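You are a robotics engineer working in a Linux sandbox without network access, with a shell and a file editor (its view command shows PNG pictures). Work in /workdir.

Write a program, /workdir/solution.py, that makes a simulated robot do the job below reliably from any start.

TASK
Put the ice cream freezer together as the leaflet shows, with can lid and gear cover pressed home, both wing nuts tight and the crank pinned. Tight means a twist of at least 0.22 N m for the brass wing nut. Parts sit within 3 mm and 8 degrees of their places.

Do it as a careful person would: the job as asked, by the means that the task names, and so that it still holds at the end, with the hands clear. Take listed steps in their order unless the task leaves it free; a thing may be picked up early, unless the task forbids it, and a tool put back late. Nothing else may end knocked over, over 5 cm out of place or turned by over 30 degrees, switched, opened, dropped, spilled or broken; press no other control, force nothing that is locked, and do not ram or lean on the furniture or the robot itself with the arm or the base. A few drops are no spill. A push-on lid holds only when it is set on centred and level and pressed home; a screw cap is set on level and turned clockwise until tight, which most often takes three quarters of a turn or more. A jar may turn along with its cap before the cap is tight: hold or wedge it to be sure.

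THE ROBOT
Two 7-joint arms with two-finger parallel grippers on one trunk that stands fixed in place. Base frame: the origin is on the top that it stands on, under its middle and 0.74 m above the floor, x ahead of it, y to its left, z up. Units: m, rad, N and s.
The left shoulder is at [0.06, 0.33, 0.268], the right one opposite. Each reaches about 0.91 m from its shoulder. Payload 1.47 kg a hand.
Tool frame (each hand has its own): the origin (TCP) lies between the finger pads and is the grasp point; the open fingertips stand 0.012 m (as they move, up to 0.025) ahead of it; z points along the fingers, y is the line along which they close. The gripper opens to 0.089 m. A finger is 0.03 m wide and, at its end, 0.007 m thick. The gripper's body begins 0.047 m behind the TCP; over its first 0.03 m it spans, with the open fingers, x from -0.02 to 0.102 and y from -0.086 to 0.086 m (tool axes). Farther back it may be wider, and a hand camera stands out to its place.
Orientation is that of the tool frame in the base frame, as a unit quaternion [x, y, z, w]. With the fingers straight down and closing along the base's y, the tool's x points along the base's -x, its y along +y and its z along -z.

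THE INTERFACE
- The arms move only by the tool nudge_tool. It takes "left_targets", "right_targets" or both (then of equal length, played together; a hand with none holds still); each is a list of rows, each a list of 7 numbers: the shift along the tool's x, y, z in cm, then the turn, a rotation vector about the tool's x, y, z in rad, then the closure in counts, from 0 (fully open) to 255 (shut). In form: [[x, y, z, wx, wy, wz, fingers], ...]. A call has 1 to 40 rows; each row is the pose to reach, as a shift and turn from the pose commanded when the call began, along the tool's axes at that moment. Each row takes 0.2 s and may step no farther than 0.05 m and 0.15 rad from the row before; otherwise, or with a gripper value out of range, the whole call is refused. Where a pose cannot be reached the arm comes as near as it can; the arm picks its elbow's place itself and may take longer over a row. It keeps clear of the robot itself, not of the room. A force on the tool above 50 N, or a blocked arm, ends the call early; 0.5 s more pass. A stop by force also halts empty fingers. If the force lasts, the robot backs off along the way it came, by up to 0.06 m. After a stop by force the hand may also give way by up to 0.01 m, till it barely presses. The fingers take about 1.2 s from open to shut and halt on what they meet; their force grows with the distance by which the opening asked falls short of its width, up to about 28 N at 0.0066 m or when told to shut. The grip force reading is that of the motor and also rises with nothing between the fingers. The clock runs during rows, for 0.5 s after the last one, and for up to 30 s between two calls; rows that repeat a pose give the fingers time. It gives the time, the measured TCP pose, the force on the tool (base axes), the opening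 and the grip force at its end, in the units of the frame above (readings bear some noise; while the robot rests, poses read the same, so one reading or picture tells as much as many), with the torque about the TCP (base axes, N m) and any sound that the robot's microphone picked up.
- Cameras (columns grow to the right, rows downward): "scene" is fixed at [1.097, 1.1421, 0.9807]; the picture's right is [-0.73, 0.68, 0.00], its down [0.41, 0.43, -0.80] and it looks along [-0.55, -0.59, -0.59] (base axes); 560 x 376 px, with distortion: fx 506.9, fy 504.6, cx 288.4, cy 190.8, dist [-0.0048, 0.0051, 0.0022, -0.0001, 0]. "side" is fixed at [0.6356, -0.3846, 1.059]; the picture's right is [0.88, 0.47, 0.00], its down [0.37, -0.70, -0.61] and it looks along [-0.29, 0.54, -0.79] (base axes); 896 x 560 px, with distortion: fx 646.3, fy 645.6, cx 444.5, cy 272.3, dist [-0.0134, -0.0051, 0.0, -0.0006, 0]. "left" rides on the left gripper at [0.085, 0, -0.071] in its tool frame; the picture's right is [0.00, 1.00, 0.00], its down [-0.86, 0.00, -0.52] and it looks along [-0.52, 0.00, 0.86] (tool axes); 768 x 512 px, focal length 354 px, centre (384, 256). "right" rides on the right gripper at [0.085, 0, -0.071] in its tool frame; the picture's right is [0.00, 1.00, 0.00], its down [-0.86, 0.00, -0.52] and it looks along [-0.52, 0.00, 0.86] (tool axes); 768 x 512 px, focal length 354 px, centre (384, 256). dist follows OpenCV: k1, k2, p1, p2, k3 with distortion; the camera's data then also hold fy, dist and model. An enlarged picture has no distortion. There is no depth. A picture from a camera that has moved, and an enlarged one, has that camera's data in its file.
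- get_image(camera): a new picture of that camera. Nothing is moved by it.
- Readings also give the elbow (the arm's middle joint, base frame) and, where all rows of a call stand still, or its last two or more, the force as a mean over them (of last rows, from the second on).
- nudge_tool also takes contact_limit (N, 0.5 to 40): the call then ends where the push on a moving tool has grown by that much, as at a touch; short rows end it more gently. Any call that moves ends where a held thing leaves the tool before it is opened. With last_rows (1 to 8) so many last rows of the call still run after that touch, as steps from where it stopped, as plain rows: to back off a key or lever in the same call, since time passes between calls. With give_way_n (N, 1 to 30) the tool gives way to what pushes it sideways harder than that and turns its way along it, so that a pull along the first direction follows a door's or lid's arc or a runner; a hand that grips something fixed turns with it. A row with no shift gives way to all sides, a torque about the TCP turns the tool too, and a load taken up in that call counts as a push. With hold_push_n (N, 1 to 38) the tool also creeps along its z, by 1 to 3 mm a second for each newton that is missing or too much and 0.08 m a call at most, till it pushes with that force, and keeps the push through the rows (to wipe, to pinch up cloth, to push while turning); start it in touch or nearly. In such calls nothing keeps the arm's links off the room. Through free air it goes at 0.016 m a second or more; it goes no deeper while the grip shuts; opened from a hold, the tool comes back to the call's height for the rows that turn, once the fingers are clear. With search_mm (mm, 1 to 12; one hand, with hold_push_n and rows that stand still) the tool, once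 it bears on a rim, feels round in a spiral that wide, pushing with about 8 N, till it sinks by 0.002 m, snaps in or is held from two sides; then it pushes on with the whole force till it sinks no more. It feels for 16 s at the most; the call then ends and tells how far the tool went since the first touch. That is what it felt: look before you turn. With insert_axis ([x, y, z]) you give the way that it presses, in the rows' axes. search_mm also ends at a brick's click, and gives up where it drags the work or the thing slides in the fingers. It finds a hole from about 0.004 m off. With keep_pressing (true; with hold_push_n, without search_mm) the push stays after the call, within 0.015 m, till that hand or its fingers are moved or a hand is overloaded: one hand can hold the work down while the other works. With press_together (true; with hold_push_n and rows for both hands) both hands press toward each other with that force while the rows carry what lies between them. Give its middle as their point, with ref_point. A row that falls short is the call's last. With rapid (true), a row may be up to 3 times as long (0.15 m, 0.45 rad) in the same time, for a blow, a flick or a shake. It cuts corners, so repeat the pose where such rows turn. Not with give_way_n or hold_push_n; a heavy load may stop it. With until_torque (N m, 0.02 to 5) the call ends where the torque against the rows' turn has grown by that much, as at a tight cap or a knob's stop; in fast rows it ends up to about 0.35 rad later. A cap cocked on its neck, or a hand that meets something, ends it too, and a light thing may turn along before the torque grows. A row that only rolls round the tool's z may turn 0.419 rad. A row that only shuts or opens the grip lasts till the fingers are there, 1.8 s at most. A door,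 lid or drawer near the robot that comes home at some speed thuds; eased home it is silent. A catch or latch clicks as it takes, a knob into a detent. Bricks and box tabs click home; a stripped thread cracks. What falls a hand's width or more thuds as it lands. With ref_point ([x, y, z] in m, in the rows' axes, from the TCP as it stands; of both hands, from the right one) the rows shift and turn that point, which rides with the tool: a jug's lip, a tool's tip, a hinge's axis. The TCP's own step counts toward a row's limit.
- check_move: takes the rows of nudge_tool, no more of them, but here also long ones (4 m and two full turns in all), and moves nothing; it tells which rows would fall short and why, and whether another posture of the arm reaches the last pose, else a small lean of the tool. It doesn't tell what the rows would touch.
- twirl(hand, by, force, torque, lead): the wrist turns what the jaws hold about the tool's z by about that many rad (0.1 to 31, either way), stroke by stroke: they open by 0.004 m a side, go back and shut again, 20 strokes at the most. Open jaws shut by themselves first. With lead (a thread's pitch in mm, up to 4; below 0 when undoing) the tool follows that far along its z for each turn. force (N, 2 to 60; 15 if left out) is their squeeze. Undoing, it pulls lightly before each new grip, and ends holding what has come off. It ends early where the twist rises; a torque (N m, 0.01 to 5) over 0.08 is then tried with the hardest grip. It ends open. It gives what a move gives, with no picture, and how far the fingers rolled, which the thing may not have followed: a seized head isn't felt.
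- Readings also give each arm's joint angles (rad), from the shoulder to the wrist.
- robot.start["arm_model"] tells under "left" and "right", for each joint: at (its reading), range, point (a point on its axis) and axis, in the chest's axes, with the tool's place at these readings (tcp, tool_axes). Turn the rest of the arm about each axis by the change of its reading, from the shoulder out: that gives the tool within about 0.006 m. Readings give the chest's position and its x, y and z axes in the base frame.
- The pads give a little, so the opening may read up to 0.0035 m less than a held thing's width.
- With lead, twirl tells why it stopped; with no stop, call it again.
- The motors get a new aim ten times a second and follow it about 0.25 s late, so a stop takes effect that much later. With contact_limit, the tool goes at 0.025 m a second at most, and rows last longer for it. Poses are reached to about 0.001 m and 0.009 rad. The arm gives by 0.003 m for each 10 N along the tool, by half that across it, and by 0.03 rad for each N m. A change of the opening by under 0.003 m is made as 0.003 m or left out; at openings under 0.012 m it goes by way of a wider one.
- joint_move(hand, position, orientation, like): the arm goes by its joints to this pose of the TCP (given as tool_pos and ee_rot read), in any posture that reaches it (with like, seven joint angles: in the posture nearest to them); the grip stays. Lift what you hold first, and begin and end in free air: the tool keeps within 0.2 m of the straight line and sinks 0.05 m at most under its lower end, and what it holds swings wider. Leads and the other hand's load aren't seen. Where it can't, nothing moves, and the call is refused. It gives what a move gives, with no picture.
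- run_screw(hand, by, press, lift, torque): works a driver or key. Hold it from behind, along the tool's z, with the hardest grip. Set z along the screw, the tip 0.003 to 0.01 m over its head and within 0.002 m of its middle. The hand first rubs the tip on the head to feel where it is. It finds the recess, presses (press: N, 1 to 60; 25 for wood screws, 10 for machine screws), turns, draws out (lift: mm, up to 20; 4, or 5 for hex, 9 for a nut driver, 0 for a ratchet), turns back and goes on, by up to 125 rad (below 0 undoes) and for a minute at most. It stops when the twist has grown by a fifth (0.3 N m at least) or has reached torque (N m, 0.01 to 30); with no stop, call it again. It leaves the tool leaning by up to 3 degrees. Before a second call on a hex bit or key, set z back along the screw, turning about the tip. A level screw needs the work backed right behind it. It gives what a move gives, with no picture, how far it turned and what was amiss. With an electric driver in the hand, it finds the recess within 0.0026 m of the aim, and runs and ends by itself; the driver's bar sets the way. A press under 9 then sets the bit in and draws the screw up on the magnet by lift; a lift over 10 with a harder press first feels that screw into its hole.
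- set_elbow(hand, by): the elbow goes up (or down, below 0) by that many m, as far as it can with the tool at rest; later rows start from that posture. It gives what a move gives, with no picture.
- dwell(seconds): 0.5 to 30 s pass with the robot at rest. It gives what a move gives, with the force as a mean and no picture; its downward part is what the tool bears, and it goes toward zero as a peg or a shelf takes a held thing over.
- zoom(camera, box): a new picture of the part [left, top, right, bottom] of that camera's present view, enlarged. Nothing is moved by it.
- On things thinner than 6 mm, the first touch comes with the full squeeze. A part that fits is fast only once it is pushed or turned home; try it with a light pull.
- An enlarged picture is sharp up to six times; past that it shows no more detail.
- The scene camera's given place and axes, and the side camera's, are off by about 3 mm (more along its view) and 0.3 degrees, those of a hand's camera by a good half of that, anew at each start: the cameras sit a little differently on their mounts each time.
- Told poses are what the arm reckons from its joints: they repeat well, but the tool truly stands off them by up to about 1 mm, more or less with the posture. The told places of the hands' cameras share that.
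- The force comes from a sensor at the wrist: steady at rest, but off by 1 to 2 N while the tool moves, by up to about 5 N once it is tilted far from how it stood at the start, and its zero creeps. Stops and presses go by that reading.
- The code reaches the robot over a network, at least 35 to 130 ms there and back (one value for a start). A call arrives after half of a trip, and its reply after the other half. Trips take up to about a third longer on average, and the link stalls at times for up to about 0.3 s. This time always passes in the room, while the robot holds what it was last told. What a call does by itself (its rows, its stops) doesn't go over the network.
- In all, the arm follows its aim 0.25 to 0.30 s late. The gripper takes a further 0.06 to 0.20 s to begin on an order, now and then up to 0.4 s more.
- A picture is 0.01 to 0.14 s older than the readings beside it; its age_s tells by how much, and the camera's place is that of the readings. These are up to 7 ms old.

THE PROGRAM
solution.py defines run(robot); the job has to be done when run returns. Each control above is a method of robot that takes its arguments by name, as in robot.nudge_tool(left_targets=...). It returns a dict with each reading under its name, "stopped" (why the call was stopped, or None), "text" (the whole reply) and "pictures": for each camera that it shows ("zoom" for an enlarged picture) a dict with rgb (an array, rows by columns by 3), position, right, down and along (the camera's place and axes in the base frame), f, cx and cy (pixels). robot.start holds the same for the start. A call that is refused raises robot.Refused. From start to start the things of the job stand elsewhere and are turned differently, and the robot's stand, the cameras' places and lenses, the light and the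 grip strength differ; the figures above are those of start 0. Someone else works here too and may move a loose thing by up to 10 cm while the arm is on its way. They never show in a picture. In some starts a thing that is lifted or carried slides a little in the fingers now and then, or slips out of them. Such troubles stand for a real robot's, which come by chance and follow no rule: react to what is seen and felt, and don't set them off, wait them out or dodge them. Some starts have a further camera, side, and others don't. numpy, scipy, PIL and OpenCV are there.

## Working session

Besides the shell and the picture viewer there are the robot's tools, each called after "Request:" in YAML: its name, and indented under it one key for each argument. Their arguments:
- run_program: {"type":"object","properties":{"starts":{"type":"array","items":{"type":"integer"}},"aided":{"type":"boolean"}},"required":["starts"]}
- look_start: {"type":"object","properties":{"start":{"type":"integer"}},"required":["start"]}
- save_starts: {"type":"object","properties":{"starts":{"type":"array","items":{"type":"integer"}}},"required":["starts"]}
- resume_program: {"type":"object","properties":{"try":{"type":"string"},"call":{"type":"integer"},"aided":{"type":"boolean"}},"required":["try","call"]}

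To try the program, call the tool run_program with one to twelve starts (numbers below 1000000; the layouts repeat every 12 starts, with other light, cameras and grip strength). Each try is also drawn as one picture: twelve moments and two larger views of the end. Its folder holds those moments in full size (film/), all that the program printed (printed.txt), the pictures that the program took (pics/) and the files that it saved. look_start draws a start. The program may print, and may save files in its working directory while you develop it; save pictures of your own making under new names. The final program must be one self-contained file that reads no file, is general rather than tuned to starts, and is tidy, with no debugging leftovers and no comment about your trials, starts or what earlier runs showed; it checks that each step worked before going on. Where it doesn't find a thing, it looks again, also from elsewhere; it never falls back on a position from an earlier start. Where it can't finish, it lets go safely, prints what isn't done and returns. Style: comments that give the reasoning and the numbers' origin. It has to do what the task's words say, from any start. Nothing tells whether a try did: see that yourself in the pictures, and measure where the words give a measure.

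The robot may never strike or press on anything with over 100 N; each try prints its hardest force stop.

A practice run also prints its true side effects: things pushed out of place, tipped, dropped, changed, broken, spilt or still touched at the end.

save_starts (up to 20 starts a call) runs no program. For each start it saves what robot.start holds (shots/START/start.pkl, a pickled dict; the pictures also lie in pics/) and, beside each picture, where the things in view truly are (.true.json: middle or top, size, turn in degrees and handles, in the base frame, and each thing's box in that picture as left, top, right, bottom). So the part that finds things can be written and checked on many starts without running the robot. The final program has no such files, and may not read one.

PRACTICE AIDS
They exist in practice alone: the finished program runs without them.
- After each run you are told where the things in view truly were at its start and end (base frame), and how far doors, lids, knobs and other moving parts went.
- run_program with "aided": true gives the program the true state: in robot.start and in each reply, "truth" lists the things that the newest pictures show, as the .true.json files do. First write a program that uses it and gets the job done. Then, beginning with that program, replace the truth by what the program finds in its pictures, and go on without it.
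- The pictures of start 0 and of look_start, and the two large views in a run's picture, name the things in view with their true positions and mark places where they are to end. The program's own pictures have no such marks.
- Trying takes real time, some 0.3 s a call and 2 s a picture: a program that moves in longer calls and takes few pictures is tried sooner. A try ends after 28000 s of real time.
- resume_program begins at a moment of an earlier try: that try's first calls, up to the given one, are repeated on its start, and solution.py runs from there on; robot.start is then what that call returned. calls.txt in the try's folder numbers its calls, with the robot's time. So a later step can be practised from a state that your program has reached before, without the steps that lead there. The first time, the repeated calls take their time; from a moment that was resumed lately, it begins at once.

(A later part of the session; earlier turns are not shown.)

```bash
cd /workdir; ls; wc -l src/*.py dev/*.py; cat src/a_geom.py src/b_shapes.py
```

```text
build.py
dev
pics
runs
shots
solution.py
src
start0
   189 src/a_geom.py
    52 src/b_shapes.py
   180 src/c_vision.py
   283 src/d_arm.py
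   137 src/e_hand.py
    88 src/f_parts.py
   111 src/g_plan.py
    50 src/h_job.py
    70 dev/ba.py
    31 dev/common.py
     7 dev/f1.py
    19 dev/f2.py
    24 dev/fake.py
    37 dev/kin.py
     1 dev/layouts.py
     9 dev/mont.py
    29 dev/ov.py
    34 dev/photo.py
    67 dev/shapes0.py
    23 dev/viz.py
    77 dev/x0.py
  1518 total
import copy
import math
from collections import namedtuple
from dataclasses import dataclass

import cv2
import numpy as np
from scipy.spatial import Delaunay, cKDTree
from scipy.spatial.transform import Rotation

MM = 1e-3
DEG = math.pi / 180
EX, EY, EZ = np.eye(3)


class Trouble(Exception):
    """A step did not come out as it should."""


# ---------------------------------------------------------------------------
# Poses: 4 x 4 matrices, in m and rad
# ---------------------------------------------------------------------------

def move(x=0.0, y=0.0, z=0.0):
    T = np.eye(4)
    T[:3, 3] = x, y, z
    return T


def turn(vector):
    T = np.eye(4)
    T[:3, :3] = Rotation.from_rotvec(vector).as_matrix()
    return T


def inv(T):
    out = np.eye(4)
    out[:3, :3] = T[:3, :3].T
    out[:3, 3] = -T[:3, :3].T @ T[:3, 3]
    return out


def apply(T, points):
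    return np.asarray(points) @ T[:3, :3].T + T[:3, 3]


def rotvec(T):
    return Rotation.from_matrix(T[:3, :3]).as_rotvec()


def norm(v):
    return np.linalg.norm(v, axis=-1)


def unit(v):
    return v / (norm(v)[..., None] + 1e-12)


def heading(v):
    return math.atan2(v[1], v[0])


def wrap(angle, period=2 * math.pi):
    return (angle + period / 2) % period - period / 2


def between(A, B, share):
    """The pose that share of the straight way from A to B."""
    T = A @ turn(rotvec(inv(A) @ B) * share)
    T[:3, 3] = A[:3, 3] + share * (B[:3, 3] - A[:3, 3])
    return T


def line(poses, step, spin):
    """Poses on the straight ways through poses, at most step (m) and spin (rad) apart, without the first."""
    out = []
    for A, B in zip(poses, poses[1:]):
        count = int(max(norm(B[:3, 3] - A[:3, 3]) / step, norm(rotvec(inv(A) @ B)) / spin)) + 1
        out += [between(A, B, (k + 1) / count) for k in range(count)]
    return out


def displaced(T, step, pivot):
    """T shifted by step[:3] and turned by step[3:] about the point pivot."""
    return move(*(pivot + step[:3])) @ turn(step[3:]) @ move(*-pivot) @ T


# ---------------------------------------------------------------------------
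# Shapes: triangle meshes, built from outlines in mm
# ---------------------------------------------------------------------------

def skin(rings):
    """Triangles that join each closed ring of corners to the next."""
    a, d = rings[:-1], rings[1:]
    b, c = np.roll(a, -1, 1), np.roll(d, -1, 1)
    faces = np.concatenate([np.stack([a, b, c], 2), np.stack([a, c, d], 2)]).reshape(-1, 3, 3)
    area = np.cross(faces[:, 1] - faces[:, 0], faces[:, 2] - faces[:, 0])
    outward = np.einsum('ij,ij', area, faces[:, 0]) > 0
    return faces[norm(area) > 1e-9][:, ::1 if outward else -1] * MM


def lathe(profile, sides=40):
    """A closed (radius, z) outline swept round z."""
    r, z = np.array(list(profile) + [profile[0]], float).T
    a = (np.arange(sides) + .5) * 2 * math.pi / sides
    return skin(np.stack([np.outer(r, np.cos(a)), np.outer(r, np.sin(a)), np.outer(z, a * 0 + 1)], 2))


def rod(radius, z0, z1, sides=24):
    return lathe([(0, z0), (radius, z0), (radius, z1), (0, z1)], sides)


def prism(outline, z0, z1):
    """A convex (x, y) outline drawn out along z."""
    rim = np.array(outline, float)
    hub = rim * 0 + rim.mean(0)
    return skin(np.array([np.c_[xy, np.full(len(xy), z)] for xy, z in ((hub, z0), (rim, z0), (rim, z1), (hub, z1))]))


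def box(x0, x1, y0, y1, z0, z1):
    return prism([(x0, y0), (x1, y0), (x1, y1), (x0, y1)], z0, z1)


def put(faces, x=0, y=0, z=0, about=EZ, by=0):
    """The faces turned by so many degrees, then shifted by so many mm."""
    return apply(move(x * MM, y * MM, z * MM) @ turn(about * by * DEG), faces)


def scatter(faces, spacing):
    """Points all over the faces, about spacing apart, and the face of each."""
    points, owners = [], []
    for k, face in enumerate(faces):
        # Rows fan out from the corner opposite the shortest side.
        first = np.argmin(norm(np.roll(face, -1, 0) - np.roll(face, -2, 0)))
        a, b, c = np.roll(face, -first, 0)
        u = np.linspace(0, 1, int(max(norm(b - a), norm(c - a)) / spacing * 1.5) + 2)[:, None, None]
        v = np.linspace(0, 1, int(norm(c - b) / spacing * 1.5) + 2)[None, :, None]
        points.append((a + u * (b - a + v * (c - b))).reshape(-1, 3))
        owners.append(np.full(len(points[-1]), k))
    points, owners = np.concatenate(points), np.concatenate(owners)
    keep = np.unique(np.floor(points / spacing + .37).astype(int), axis=0, return_index=True)[1]
    return points[keep], owners[keep]


class Shape:
    """A rigid thing made of (colour, faces) pieces, with the edges a camera may see."""

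    def __init__(self, *pieces, spacing=3 * MM):
        self.faces = np.concatenate([faces for _, faces in pieces])
        self.colours = np.concatenate([[colour] * len(faces) for colour, faces in pieces])
        self.normals = unit(np.cross(self.faces[:, 1] - self.faces[:, 0], self.faces[:, 2] - self.faces[:, 0]))
        corners = self.faces.reshape(-1, 3)
        self.middle = (corners.min(0) + corners.max(0)) / 2
        self.radius = norm(corners - self.middle).max()
        self.spacing, self._cloud = spacing, None
        edges, first = [], 0
        for _, faces in pieces:
            sides = {}
            for k, face in enumerate(np.round(faces * 1e7).astype(int).tolist(), first):
                for i in range(3):
                    sides.setdefault(tuple(sorted((tuple(face[i]), tuple(face[i - 1])))), []).append((k, i))
            edges += [(*pair[0], pair[1][0]) for pair in sides.values() if len(pair) == 2]
            first += len(faces)
        k, i, other = np.array(edges).T
        bend = np.einsum('ij,ij->i', self.normals[k], self.normals[other])
        k, i, other, bend = (x[bend < .9999] for x in (k, i, other, bend))
        self.ends = np.stack([self.faces[k, i], self.faces[k, i - 1]], 1)
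        self.sides = np.stack([self.normals[k], self.normals[other]], 1)
        self.sharp = bend < math.cos(32 * DEG)

    def cloud(self):
        """Points on the surface and the face of each."""
        if self._cloud is None:
            self._cloud = scatter(self.faces, self.spacing)
        return self._cloud


def hidden(points, eye, faces):
    """Which points lie behind a face, seen from eye (all in one frame)."""
    a, b, c = (faces[:, i] - eye for i in range(3))
    volume = np.einsum('ij,ij->i', a, np.cross(b, c))
    front = volume < -1e-15
    rays = (points - eye).astype(np.float32)
    # Each ray as a mix of the three rays to a face's corners: all shares are
    # positive where it passes through the face, and their sum tells the depth.
    shares = [rays @ (np.cross(p[front], q[front]) / volume[front, None]).T.astype(np.float32)
              for p, q in ((b, c), (c, a), (a, b))]
    inside = (shares[0] > -1e-5) & (shares[1] > -1e-5) & (shares[2] > -1e-5)
    return (inside & (sum(shares) > 1 + .4 * MM / norm(rays)[:, None])).any(1)


# ---------------------------------------------------------------------------
# The parts. All sizes are in mm and were measured in close-up pictures.
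# ---------------------------------------------------------------------------

def ring(inner, outer, z0, z1, sides=40):
    return lathe([(inner, z0), (outer, z0), (outer, z1), (inner, z1)], sides)


def along_y(faces, z=0):
    return put(faces, z=z, about=EX, by=-90)


def around(count, *pieces):
    """The pieces repeated evenly round z."""
    return [(colour, put(faces, by=360 * k / count)) for k in range(count) for colour, faces in pieces]


ROOT2 = math.sqrt(2)                # a lathe with four sides makes a square from its half diagonal
WING = put(prism([(8, 2.3), (17.9, 7.2), (23.9, 17.1), (21, 24), (14.2, 23), (8, 10.5)], -1.9, 1.9), about=EX, by=90)

# Upright parts have their origin in the middle of their foot. Tub and frame have x along
# the studs and y toward the crank; the crank has its origin in the middle of its hub.
SHAPES = {
    'tub': Shape(('wood', lathe([(0, 0), (82.2, 0), (95, 190), (84.3, 190), (73.6, 13), (0, 13)], 16)),
                 ('steel', ring(54.8, 59.6, 13, 24)), ('steel', box(-13.8, 13.8, 80.2, 95.6, 190, 200)),
                 *around(2, ('steel', box(86.1, 117.8, -13.7, 13.7, 191, 200)),
                         ('steel', put(lathe([(0, 200), (3.85, 200), (3.85, 217.3), (3.05, 219.4), (0, 219.4)], 20), 106))),
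                 spacing=4 * MM),
    'can': Shape(('steel', lathe([(0, 0), (48.1, 0), (48.1, 155), (44.7, 155), (44.7, 3), (0, 3)], 48)), spacing=4 * MM),
    'dasher': Shape(('steel', lathe([(0, 0), (2.8, 0), (4.3, 2.4), (4.3, 203.6), (2.8, 206), (0, 206)], 16)),
                    *around(4, ('wood', box(33.4, 43, -1.7, 1.7, 15.3, 131.4)),
                            *(('steel', box(3, 34, -1.2, 1.2, z - 5.3, z + 5.3)) for z in (24.6, 72.8, 121.1)))),
    'lid': Shape(('steel', lathe([(5, 0), (52.2, 0), (52.2, 12), (14, 12), (14, 28), (5, 28)], 48))),
    'frame': Shape(('green', lathe([(5, 0), (30.1, 0), (30.1, 32), (27, 32), (27, 4), (5, 4)])),
                   ('green', along_y(rod(10.9, 28, 100), 20.3)), ('green', box(-9.7, 9.7, 28, 100, 0, 9.7)),
                   ('steel', along_y(lathe([(0, 100), (6 * ROOT2, 100), (6 * ROOT2, 132.4), (4 * ROOT2, 136.2), (0, 136.2)], 4), 20.3)),
                   ('dark', put(rod(3.15, 14.25, 26.35, 16), y=126.6)),
                   *around(2, ('green', box(27.5, 119, -12.9, 12.9, 0, 9.7)), ('dark', put(rod(4.6, -.05, 9.75, 20), 106)))),
    'nut': Shape(('brass', ring(4.9, 9.05, 0, 11.1, 24)), *around(2, ('brass', WING)), spacing=2 * MM),
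    'gear': Shape(('brass', lathe([(4.8, 0), (22.6, 0), (22.6, 6), (10, 6), (10, 26), (4.8, 26)], 32))),
    'cover': Shape(('green', lathe([(0, 0), (26, 0), (26, 6), (30.1, 6), (30.1, 13.8), (8.3, 17.6), (8.3, 33.2),
                                    (6.6, 35), (0, 35)]))),
    'crank': Shape(('green', along_y(ring(6.35 * ROOT2, 11.87 * ROOT2, -8.75, 8.75, 4))),
                   ('green', box(-6.7, 6.7, -.7, 5.8, -87.5, -11.4)),
                   ('red', along_y(lathe([(0, 5.8), (6.7, 5.8), (10, 16), (11.8, 52), (9.7, 68), (0, 68)], 24), -80))),
    'pin': Shape(('steel', rod(2.5, 0, 22.7, 16)), ('red', rod(6.1, 22.7, 39.7)), spacing=2 * MM),
    'block': Shape(('wood', box(-22, 22, -22, 22, 0, 28))),
    'leaflet': Shape(('steel', put(prism([(0, 0), (-140, 265), (-193, 0)], -210, 210), about=EX, by=90)), spacing=8 * MM),
}
SHAPES['nut 1'] = SHAPES['nut 2'] = SHAPES['nut']
```

```bash
cd /workdir; cat src/c_vision.py src/d_arm.py
```

```text
# ---------------------------------------------------------------------------
# Vision: the edges of a shape are laid onto the edges in a picture
# ---------------------------------------------------------------------------

class View:
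    """A picture with its camera's pose (x right, y down, z along)."""

    def __init__(self, picture, pose=None):
        if pose is None:
            pose = move(*picture['position'])
            axes = np.array([picture['right'], picture['down'], picture['along']]).T
            pose[:3, :3] = Rotation.from_matrix(axes).as_matrix()
        self.place(pose)
        self.f = picture['f']
        self.centre = np.array([picture['cx'], picture['cy']]) - .5
        self.rgb = np.asarray(picture['rgb'])[..., :3]
        self.size = np.array(self.rgb.shape[1::-1])
        # The root evens out the contrast of dark and bright paint.
        self.tone = np.sqrt(self.rgb.astype(np.float32) + 8) * 16
        self.blockers = []
        self._slopes = {}

    def place(self, pose):
        self.pose, self.eye = pose, pose[:3, 3]

    def depth(self, points):
        return (points - self.eye) @ self.pose[:3, 2]

    def project(self, points):
        p = (points - self.eye) @ self.pose[:3, :3]
        return self.centre + self.f * p[..., :2] / np.maximum(p[..., 2:], 1e-3)

    def ray(self, pixels):
        p = (np.asarray(pixels, float) - self.centre) / self.f
        return np.concatenate([p, np.ones_like(p[..., :1])], -1) @ self.pose[:3, :3].T

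    def inside(self, pixels, rim=2):
        return ((pixels >= rim) & (pixels <= self.size - 1 - rim)).all(-1)

    def sees(self, points, others=()):
        """Which points are in the picture and not behind a blocker or one of others."""
        seen = self.inside(self.project(points)) & (self.depth(points) > .02)
        for shape, T in [*others, *self.blockers]:
            if seen.any():
                back = inv(T)
                seen[seen] = ~hidden(apply(back, points[seen]), apply(back, self.eye), shape.faces)
        return seen

    def slopes(self, blur):
        """The colour slopes along u and v after a blur of so many pixels, scaled to the height of a step."""
        blur = round(1.4 ** round(math.log(max(blur, 1), 1.4)), 2)
        if blur not in self._slopes:
            soft = cv2.GaussianBlur(self.tone, (0, 0), blur)
            gain = math.hypot(blur, .8) * 2.5 / 8
            self._slopes[blur] = [cv2.Sobel(soft, -1, *order, scale=gain) for order in ((1, 0), (0, 1))]
        return self._slopes[blur]

    def contrast(self, pixels, normals, blur):
        """The colour step across normals at pixels, less half of that along them."""
        u, v = (np.ascontiguousarray(pixels[..., i], np.float32) for i in (0, 1))
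        du, dv = (cv2.remap(s, u, v, cv2.INTER_LINEAR) for s in self.slopes(blur))
        nu, nv = normals[..., :1].astype(np.float32), normals[..., 1:].astype(np.float32)
        return np.maximum(norm(du * nu + dv * nv) - .5 * norm(du * nv - dv * nu), 0)


def outline(shape, T, view, count):
    """About count points on the shape's visible edges and the edges' directions, in its own frame."""
    eye = apply(inv(T), view.eye)
    facing = np.einsum('ijk,ik->ij', shape.sides, eye - shape.ends[:, 0]) > 0
    ends = shape.ends[(facing[:, 0] != facing[:, 1]) | (facing.any(1) & shape.sharp)]
    ends = ends[(view.depth(apply(T, ends)) > .02).all(1)]
    if not len(ends):
        return np.zeros((0, 3)), np.zeros((0, 3))
    pixels = view.project(apply(T, ends))
    run = np.r_[0, np.cumsum(norm(pixels[:, 1] - pixels[:, 0]) + 1e-6)]
    at = np.arange(1, run[-1], max(2.5, run[-1] / (8 * count)))
    k = np.searchsorted(run, at) - 1
    along = ends[k, 1] - ends[k, 0]
    points = ends[k, 0] + along * ((at - run[k]) / (run[k + 1] - run[k]))[:, None]
    k = np.flatnonzero(view.inside(view.project(apply(T, points))))
    k = k[::max(1, len(k) // (2 * count))]
    k = k[view.sees(apply(T, points[k]), [(shape, T)])]
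    return points[k], unit(along[k])


class Edges:
    """A shape's edge points as one view shows them at the pose T."""

    def __init__(self, view, T, points, along, pivot):
        self.view = view
        self.points = apply(T, points)
        self.pixels = view.project(self.points)
        tangent = unit(view.project(apply(T, points + along * 1e-4)) - self.pixels)
        self.normals = tangent[:, ::-1] * (1, -1)
        self.scale = view.f / view.depth(self.points)
        # Pixels across the edge for each m of shift and each rad of turn about pivot.
        lean = -np.einsum('ij,ij->i', self.normals, self.pixels - view.centre) / view.f
        way = np.c_[self.normals, lean] @ view.pose[:3, :3].T * self.scale[:, None]
        self.jacobian = np.c_[way, np.cross(self.points - pivot, way)]

    def score(self, steps, pivot, blur):
        """For each trial step, the sum over the points of how clear an edge lies under them (0 to 1)."""
        k = slice(None, None, max(1, len(self.points) // 150))
        turns = Rotation.from_rotvec(steps[:, 3:]).as_matrix()
        points = (self.points[k] - pivot) @ turns.transpose(0, 2, 1) + (pivot + steps[:, None, :3])
        step = self.view.contrast(self.view.project(points), self.normals[k], blur)
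        return (step / (step + 25)).mean(1) * len(self.points)

    def nearest(self, reach, blur):
        """For each point, the offset in pixels of the best edge within reach, and its contrast."""
        offsets = np.linspace(-1, 1, 25) * reach
        step = self.view.contrast(self.pixels[:, None] + offsets[:, None] * self.normals[:, None],
                                  self.normals[:, None], blur)
        left, mid, right = step[:, :-2], step[:, 1:-1], step[:, 2:]
        merit = ((mid > left) & (mid >= right)) * mid / (mid + 25) * (1 - .7 * (offsets[1:-1] / reach) ** 2)
        i, k = np.arange(len(step)), merit.argmax(1)
        left, mid, right = left[i, k], mid[i, k], right[i, k]
        fine = np.clip(.5 * (right - left) / np.maximum(2 * mid - left - right, 1e-6), -.5, .5)
        return offsets[k + 1] + fine * reach / 12, mid * (merit[i, k] > 0)


def fit(shape, guess, views, spread, axes=np.eye(3), pivot=None, count=250):
    """Refine a shape's pose; returns it and the share of its edge points that lie on edges.

    spread tells how far off the guess may be: three shifts along axes and three turns
    about them at pivot (a point of the shape). Trial poses are drawn in ever narrower
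    clouds to get near, then robust least squares settle on the nearest edges.
    """
    rng = np.random.default_rng(0)
    pivot = apply(guess, shape.middle if pivot is None else pivot)
    basis = np.kron(np.eye(2), axes) * np.asarray(spread)
    state = np.zeros(6)

    def pose():
        return displaced(guess, basis @ state, pivot)

    def trace():
        found = [(view, outline(shape, pose(), view, count)) for view in views]
        return [(view, points) for view, points in found if len(points[0]) > 8]

    def edges(lines):
        return [Edges(view, pose(), *points, pivot + (basis @ state)[:3]) for view, points in lines]

    lines = trace()
    if not lines:
        return guess, 0.0
    cloud = np.eye(6)
    for _ in range(7):
        now = edges(lines)
        widths = [np.median(norm(e.jacobian @ basis @ cloud)) for e in now]
        if max(widths) < 1.5:
            break
        trials = rng.normal(size=(900, 6)) @ cloud.T * rng.choice([.5, 1, 1.5], (900, 1))
        trials[0] = 0
        score = sum(e.score(trials @ basis.T, pivot + (basis @ state)[:3], min(width / 4, 8))
                    for e, width in zip(now, widths)) / sum(len(e.points) for e in now)
        best = trials[np.argsort(.001 * norm(state + trials) ** 2 - score)[:30]]
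        state = state + best[:8].mean(0)
        cloud = np.linalg.cholesky(.7 * np.cov(best.T) + .12 * cloud @ cloud.T + 1e-12 * np.eye(6))
    for reach in (8, 6, 4, 3, 2.5, 2.5):
        if reach in (8, 3):
            lines = trace()
            if not lines:
                return guess, 0.0
        now = edges(lines)
        # Reach is meant for an enlarged picture, at some 10 pixels a mm.
        reaches = [reach * np.clip(np.median(e.scale) * MM / 10, .45, 1) for e in now]
        found = [e.nearest(r, max(1, r / 4)) for e, r in zip(now, reaches)]
        offset, contrast = (np.concatenate(x) for x in zip(*found))
        width = np.concatenate([np.full(len(e.points), r / 3) for e, r in zip(now, reaches)])
        A = np.concatenate([e.jacobian for e in now]) @ basis
        step = np.zeros(6)
        for _ in range(5):
            # Neighbouring points err together, so ten of them count as one.
            weight = contrast / (contrast + 25) / (1 + ((offset - A @ step) / width) ** 2) ** 2 / width ** 2 / 10
            step = np.linalg.solve((A.T * weight) @ A + np.eye(6), (A.T * weight) @ offset - state)
        state = state + step
    return pose(), float(np.mean((contrast > 10) & (np.abs(offset - A @ step) < 2.2 * width)))


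# ---------------------------------------------------------------------------
# The robot's own body
# ---------------------------------------------------------------------------

OPEN = 0.0888                       # the fingers' widest opening
# The hand camera's pose in the tool frame, as the robot's description gives it.
MOUNT = move(.085, 0, -.071) @ turn(-EY * 31.13 * DEG) @ turn(EZ * 90 * DEG)

# The links as chains of balls, sized from pictures of the arm: link, first and
# last middle, radius (mm) and count. They hold for the right arm with all joints
# at zero, from the middle of its foot; the left arm is its mirror image.
LINKS = [(0, (0, 0, 25), (0, 0, 25), 68, 1), (0, (0, 0, 70), (0, 0, 220), 49, 6),
         (1, (0, 0, 267), (0, 30, 267), 52, 2),
         (2, (0, 75, 264), (0, 75, 360), 49, 4), (2, (0, 97, 262), (0, 97, 360), 47, 4),
         (2, (0, 45, 380), (0, 0, 385), 50, 2), (2, (0, 0, 430), (0, 0, 430), 46, 1),
         (3, (0, 0, 470), (25, 30, 550), 47, 3), (3, (52, 30, 560), (52, 30, 560), 47, 1),
         (4, (52, -60, 560), (-25, -50, 600), 47, 3), (4, (-25, -40, 630), (-25, 0, 740), 47, 3),
         (5, (-25, 0, 770), (-25, 35, 903), 44, 4),
         (6, (-25, -15, 903), (-101, 0, 898), 46, 3), (6, (-101, 0, 940), (-70, 0, 935), 42, 2)]

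# The trunk: a mast that leans back from a plate on a round foot (x, y, z, radius).
TRUNK = np.array([(0, 0, 15, 52), *((x, 0, 80, 42) for x in (-90, -45, 0, 45)),
                  *((-25 - .233 * h, 0, 100 + h, 28) for h in range(30, 900, 35))]) * MM


def fingertip(width):
    """How far the fingertips stand ahead of the TCP: they swing on links 0.055 m long."""
    return math.sqrt(.055 ** 2 - (width / 2 - .0089) ** 2) - .030


def hand_balls(width):
    """The hand as balls (x, y, z, radius) in the tool frame."""
    half, tip = width / 2 / MM, fingertip(width) / MM
    side = [(x, half + 3.5, tip - z, 3.5) for x in (-12.5, -4, 4, 12.5) for z in (3.5, 11, 19, 27, 35)]
    side += [(0, half + 6, tip - z, 7.5) for z in (19, 29, 39)]
    side += [(0, half + 11, tip - 48, 10), (0, half + 22, tip - 59, 11), (0, 44 + .76 * half, -44 - .55 * half, 10)]
    side += [(x, y, -55, 10) for x in (-15, 15) for y in (14, 43)]
    side += [(0, 28, -74, 28), (0, 22, -105, 33), (0, 16, -135, 39), (-52, 13, -88, 8), (-52, 13, -110, 8)]
    middle = [(94, 0, -80, 21), (70, 0, -98, 11), (50, 0, -112, 11), (0, 0, -170, 42)]
    return np.array(side + [(x, -y, z, r) for x, y, z, r in side] + middle) * MM


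def hand_shape(width):
    """What of the hand may hide things from its camera, a little oversized."""
    half, tip = width / 2 / MM, fingertip(width) / MM
    side = [box(-16, 16, half - .5, half + 8.5, tip - 42, tip), box(-10, 10, half, half + 14, tip - 45, tip - 11),
            put(prism([(half, tip - 36), (half + 17, tip - 38), (58 + .76 * half, -40 - .55 * half), (8, -60)],
                      -16, 16)[..., [2, 0, 1]])]
    return Shape(*(('hand', put(faces, by=a)) for faces in side for a in (0, 180)),
                 ('hand', box(-27, 27, -55, 55, -100, -44)))


class FingerLines:
    """The four straight pieces of each open finger's outline, for checking the camera's mount."""

    def __init__(self):
        lines = np.array([((-14.05, 44.4, -26), (-14.05, 44.4, 6)), ((-12, 44.4, 10.05), (12, 44.4, 10.05)),
                          ((15, 47, 10.3), (15, 50.5, 10.3)), ((15, 52.15, -6), (15, 52.15, 8))]) * MM
        self.ends = np.concatenate([lines, lines * (1, -1, 1)])
        self.sides = np.tile([EX, -EX], (len(self.ends), 1, 1))
        self.sharp = np.ones(len(self.ends), bool)
        self.faces = np.zeros((0, 3, 3))
        self.middle = MOUNT[:3, 3]


class Chain:
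    """One arm's kinematics, for many postures at once."""

    def __init__(self, start, side):
        model = start['arm_model'][side]
        chest = move(*start['chest position'])
        chest[:3, :3] = np.array(start['chest axes']).T
        points, axes = apply(chest, model['point']), unit(np.array(model['axis']) @ chest[:3, :3].T)
        tool = move(*apply(chest, model['tcp']))
        tool[:3, :3] = Rotation.from_matrix(chest[:3, :3] @ np.array(model['tool_axes']).T).as_matrix()
        for i, angle in enumerate(model['at']):         # turn every joint back to zero
            back = displaced(np.eye(4), np.r_[0, 0, 0, -angle * axes[i]], points[i])
            points[i + 1:], axes[i + 1:] = apply(back, points[i + 1:]), axes[i + 1:] @ back[:3, :3].T
            tool = back @ tool
        self.points, self.axes, self.tool = points, axes, tool
        self.low, self.high = np.array(model['range']).T
        self.cross = np.cross(np.eye(3), axes[:, None])
        self.mirror = np.sign(axes[0, 2])
        self.foot = points[0] * (1, 1, 0)
        balls = [(k, np.add(a, share * np.subtract(b, a)) * (1, self.mirror, 1) * MM + self.foot, r * MM)
                 for k, a, b, r, n in LINKS for share in np.linspace(0, 1, n)]
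        self.link, self.middles, self.radii = (np.array(x) for x in zip(*balls))

    def frames(self, Q):
        """How each of the eight links is moved from the zero posture."""
        step = np.tile(np.eye(4), (len(Q), 7, 1, 1))
        step[..., :3, :3] += (np.sin(Q)[..., None, None] * self.cross
                              + (1 - np.cos(Q))[..., None, None] * (self.cross @ self.cross))
        step[..., :3, 3] = self.points - (step[..., :3, :3] @ self.points[..., None])[..., 0]
        out = np.tile(np.eye(4), (len(Q), 8, 1, 1))
        for i in range(7):
            out[:, i + 1] = out[:, i] @ step[:, i]
        return out

    def pose(self, q):
        return self.frames(q[None])[0, 7] @ self.tool

    def balls(self, Q):
        """The middles of the links' balls, and the tool's poses."""
        F = self.frames(Q)
        links = F[:, self.link]
        return np.einsum('nkij,kj->nki', links[..., :3, :3], self.middles) + links[..., :3, 3], F[:, 7] @ self.tool

    def solve(self, T, Q, rounds):
        """Postures near Q that reach T, by the least joint motion as the robot does it, and which ones do."""
        for k in range(rounds + 1):
            F = self.frames(Q)
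            tool = F[:, 7] @ self.tool
            spin = Rotation.from_matrix(T[:3, :3] @ tool[:, :3, :3].transpose(0, 2, 1)).as_rotvec()
            miss = np.c_[T[:3, 3] - tool[:, :3, 3], .2 * spin]
            size = norm(miss)
            if k == rounds or size.max() < 5e-5:
                return Q, size < 3e-4
            axes = np.einsum('nkij,kj->nki', F[:, :7, :3, :3], self.axes)
            points = np.einsum('nkij,kj->nki', F[:, :7, :3, :3], self.points) + F[:, :7, :3, 3]
            J = np.concatenate([np.cross(axes, tool[:, None, :3, 3] - points), .2 * axes], 2)
            damping = (1e-5 + .002 * size + .05 * size ** 2)[:, None, None] * np.eye(6)
            step = (J @ np.linalg.solve(J.transpose(0, 2, 1) @ J + damping, miss[..., None]))[..., 0]
            step *= np.minimum(1, .5 / (np.abs(step).max(1, keepdims=True) + 1e-9))
            Q = np.clip(Q + step, self.low + .06, self.high - .06)

    def seeds(self, T):
        """Elbow-up postures that point roughly at T, with the shoulder and wrist turned in several ways."""
        toward = self.mirror * heading(T[:3, 3] - .2 * T[:3, 2] - self.foot)
        Q = np.array([(toward + swing, -.25, -.8 * swing, 1.8, roll, bend, 0)
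                      for swing in (-1.5, -1.1, -.7, -.35, 0, .35, .7, 1.1, 1.5)
                      for roll, bend in ((0, 1.5), (1.3, 1.3), (-1.3, 1.3), (0, 0))])
        Q = np.clip(Q, self.low + .1, self.high - .1)
        have = (self.frames(Q)[:, 7] @ self.tool)[:, :3, :3].transpose(0, 2, 1) @ T[:3, :3]
        roll = np.arctan2(have[:, 1, 0] - have[:, 0, 1], have[:, 0, 0] + have[:, 1, 1])
        Q[:, 6] = roll * np.sign(self.axes[6] @ self.tool[:3, 2])
        other = Q[np.abs(Q[:, 6]) > 2.2]
        other[:, 6] -= 2 * math.pi * np.sign(other[:, 6])
        return np.clip(np.concatenate([Q, other]), self.low + .1, self.high - .1)


class Room:
    """What one arm has to keep clear of: things, the wall, the trunk and the other arm in a given posture."""

    def __init__(self, arm, things, other_joints):
        self.chain, self.wall = arm.chain, arm.job.wall
        self.tree = cKDTree(np.concatenate([apply(T, shape.cloud()[0]) for shape, T in things] + [[-9 * EZ]]),
                            balanced_tree=False)
        other = arm.other.chain
        middles, tool = other.balls(other_joints[None])
        far = hand_balls(OPEN)
        far = far[far[:, 3] > .007]
        self.bodies = np.r_[TRUNK, np.c_[middles[0], other.radii], np.c_[apply(tool[0], far[:, :3]), far[:, 3] + .015]]
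        self.hand = far

    def holding(self, width, shape=None, hold=None):
        """The same room for the hand at an opening, and with a shape at the pose hold in it."""
        room = copy.copy(self)
        room.hand = hand_balls(width)
        if shape is not None:
            points = shape.cloud()[0]
            points = points[np.unique(np.round(points / (shape.radius / 7)), axis=0, return_index=True)[1]]
            room.hand = np.r_[room.hand, np.c_[apply(hold, points), np.zeros(len(points))]]
        return room

    def _near(self, middles, radii):
        return self.tree.query(middles, distance_upper_bound=radii.max() + .04)[0] - radii

    def hand_gap(self, tools, table=0.0):
        """The least distance from the hand and its load to the things and to the height table."""
        tools, radii = np.asarray(tools), self.hand[:, 3]
        middles = self.hand[:, :3] @ tools[:, :3, :3].transpose(0, 2, 1) + tools[:, None, :3, 3]
        gaps = np.minimum(self._near(middles, radii), middles[..., 2] - radii - table)
        return np.minimum(gaps.min(1), .04)

    def arm_gap(self, Q):
        """The least spare distance of the links from everything, and of the hand from the robot."""
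        chain = self.chain
        middles, tools = chain.balls(Q)
        link, radii = chain.link, chain.radii
        hand = self.hand[:, :3] @ tools[:, :3, :3].transpose(0, 2, 1) + tools[:, None, :3, 3]

        def apart(a, ra, b, rb):
            square = (a ** 2).sum(-1)[..., None] + (b ** 2).sum(-1)[..., None, :] - 2 * a @ np.swapaxes(b, -1, -2)
            return (np.sqrt(np.maximum(square, 0)) - ra[:, None] - rb).min((1, 2))

        moving, outer, inner = link >= 2, link >= 5, link <= 2
        # The shoulder link's shape is known best, so it needs the least allowance.
        allowance = np.where(link[moving] == 2, .004, .012)
        gaps = [(self._near(middles[:, moving], radii[moving]) - allowance).min(1),
                (middles[:, outer, 2] - radii[outer]).min(1) - .02,
                apart(middles[:, moving], radii[moving], self.bodies[:, :3], self.bodies[:, 3]) - .025,
                apart(hand, self.hand[:, 3], self.bodies[:, :3], self.bodies[:, 3]) - .015,
                apart(middles[:, outer], radii[outer], middles[:, inner], radii[inner]) - .015,
                apart(hand, self.hand[:, 3], middles[:, link <= 4], radii[link <= 4]) - .012]
        # The railing behind the table is 0.39 m high, and its posts are higher.
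        beyond = np.concatenate([middles[:, moving], hand], 1)
        size = np.r_[radii[moving], self.hand[:, 3]]
        for normal, offset in self.wall:
            gaps.append((beyond @ normal - offset - size + np.clip(beyond[..., 2] - size - .41, 0, .06)).min(1))
        return np.minimum(np.min(gaps, 0), .04)

    def postures(self, poses, now, start=None):
        """The best posture from which the tool can go straight through poses: (cost, first, last) or None."""
        chain = self.chain
        # Stretched out, the arm holds the point 0.25 m behind the TCP 0.72 m from its shoulder.
        if any(norm(apply(T, -.25 * EZ) - chain.points[1]) > .72 for T in poses):
            return None
        Q = np.r_[chain.seeds(poses[0]), now[None]] if start is None else start[None]
        Q, good = chain.solve(poses[0], Q, 25)
        Q = Q[good]
        Q = Q[np.unique(np.round(Q / .12).astype(int), axis=0, return_index=True)[1]]
        first, cost = Q, np.zeros(len(Q))
        for T in poses[:1] + line(poses, .05, .4):
            if not len(Q):
                return None
            before = Q
            Q, good = chain.solve(T, Q, 6)
            gap = self.arm_gap(Q)
            spare = np.minimum(Q - chain.low, chain.high - Q).min(1)
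            good &= (gap > 0) & (spare > .09) & (Q[:, 3] > .3) & (np.abs(Q - before).max(1) < .6)
            # Dear are a tight fit, a joint near its end, a stretched elbow and an elbow far to the side.
            here = (3 * np.clip(1 - gap / .03, 0, 1) ** 2 + 4 * np.clip(1 - spare / .45, 0, 1) ** 2
                    + 4 * np.clip(.8 - Q[:, 3], 0, 1) + 2 * np.abs(np.sin(Q[:, 1]) * Q[:, 2]) + .15 * np.abs(Q[:, 4]))
            Q, first, cost = Q[good], first[good], np.maximum(cost, here)[good]
        if not len(Q):
            return None
        # With the upper arm upright the robot cannot tell the first joint's share from the third's.
        cost = cost + .25 * np.abs(first - now).max(1) + .15 * np.abs(first - now).sum(1) + (np.abs(first[:, 1]) < .05)
        k = cost.argmin()
        return cost[k], first[k], Q[k]

    def route(self, a, b):
        """Postures from a to b with free straight ways between them (two growing trees), or None."""
        chain, rng = self.chain, np.random.default_rng(0)
        ends = np.array([a, b])
        arm_ends, hand_ends = self.arm_gap(ends), self.hand_gap(chain.balls(ends)[1])

        def free(p, q):
            """The share of the way from p to q that is free."""
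            share = np.linspace(0, 1, int(np.abs(q - p) @ (.7, .7, .5, .5, .3, .3, .2) / .02) + 2)
            Q = p + share[:, None] * (q - p)
            # Close to its ends a way need not be freer than they are.
            off = norm(Q[:, None] - ends)
            bad = ((self.arm_gap(Q) < np.minimum(.004, (arm_ends - .001 + .02 * off).min(1)))
                   | (self.hand_gap(chain.balls(Q)[1]) < np.minimum(.025, (hand_ends - .002 + .04 * off).min(1))))
            return share[max(bad.argmax() - 2, 0)] if bad.any() else 1

        if free(a, b) == 1:
            return [a, b]
        trees = [[[a]], [[b]]]
        for tree in trees:                  # going straight up first is most often the way out
            for _ in range(4):
                last = tree[-1][-1]
                Q, good = chain.solve(move(z=.06) @ chain.pose(last), last[None], 10)
                if good[0] and free(last, Q[0]) == 1:
                    tree.append(tree[-1] + [Q[0]])

        def grow(tree, goal):
            branch = min(tree, key=lambda way: norm(way[-1] - goal))
            share = free(branch[-1], goal)
            if share > 0:
                tree.append(branch + [branch[-1] + share * (goal - branch[-1])])
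            return share

        pairs = sorted(((p, q) for p in trees[0] for q in trees[1]), key=lambda pair: len(pair[0]) + len(pair[1]))
        way = next((p + q[::-1] for p, q in pairs if free(p[-1], q[-1]) == 1), None)
        for k in range(0 if way else 500):
            goal = trees[0][rng.integers(len(trees[0]))][-1], trees[1][rng.integers(len(trees[1]))][-1]
            goal = goal[0] + rng.random(7) * (goal[1] - goal[0]) + rng.normal(size=7) * (.15 + k / 800)
            goal = np.clip(goal, chain.low + .1, chain.high - .1)
            if grow(trees[k % 2], goal) > 0 and grow(trees[1 - k % 2], trees[k % 2][-1][-1]) == 1:
                way = trees[0][-1] + trees[1][-1][-2::-1]
                break
        if way is None:
            return None
        short = [0]
        while short[-1] < len(way) - 1:
            short.append(next(k for k in range(len(way) - 1, short[-1], -1)
                              if k == short[-1] + 1 or free(way[short[-1]], way[k]) == 1))
        return [way[k] for k in short]
```

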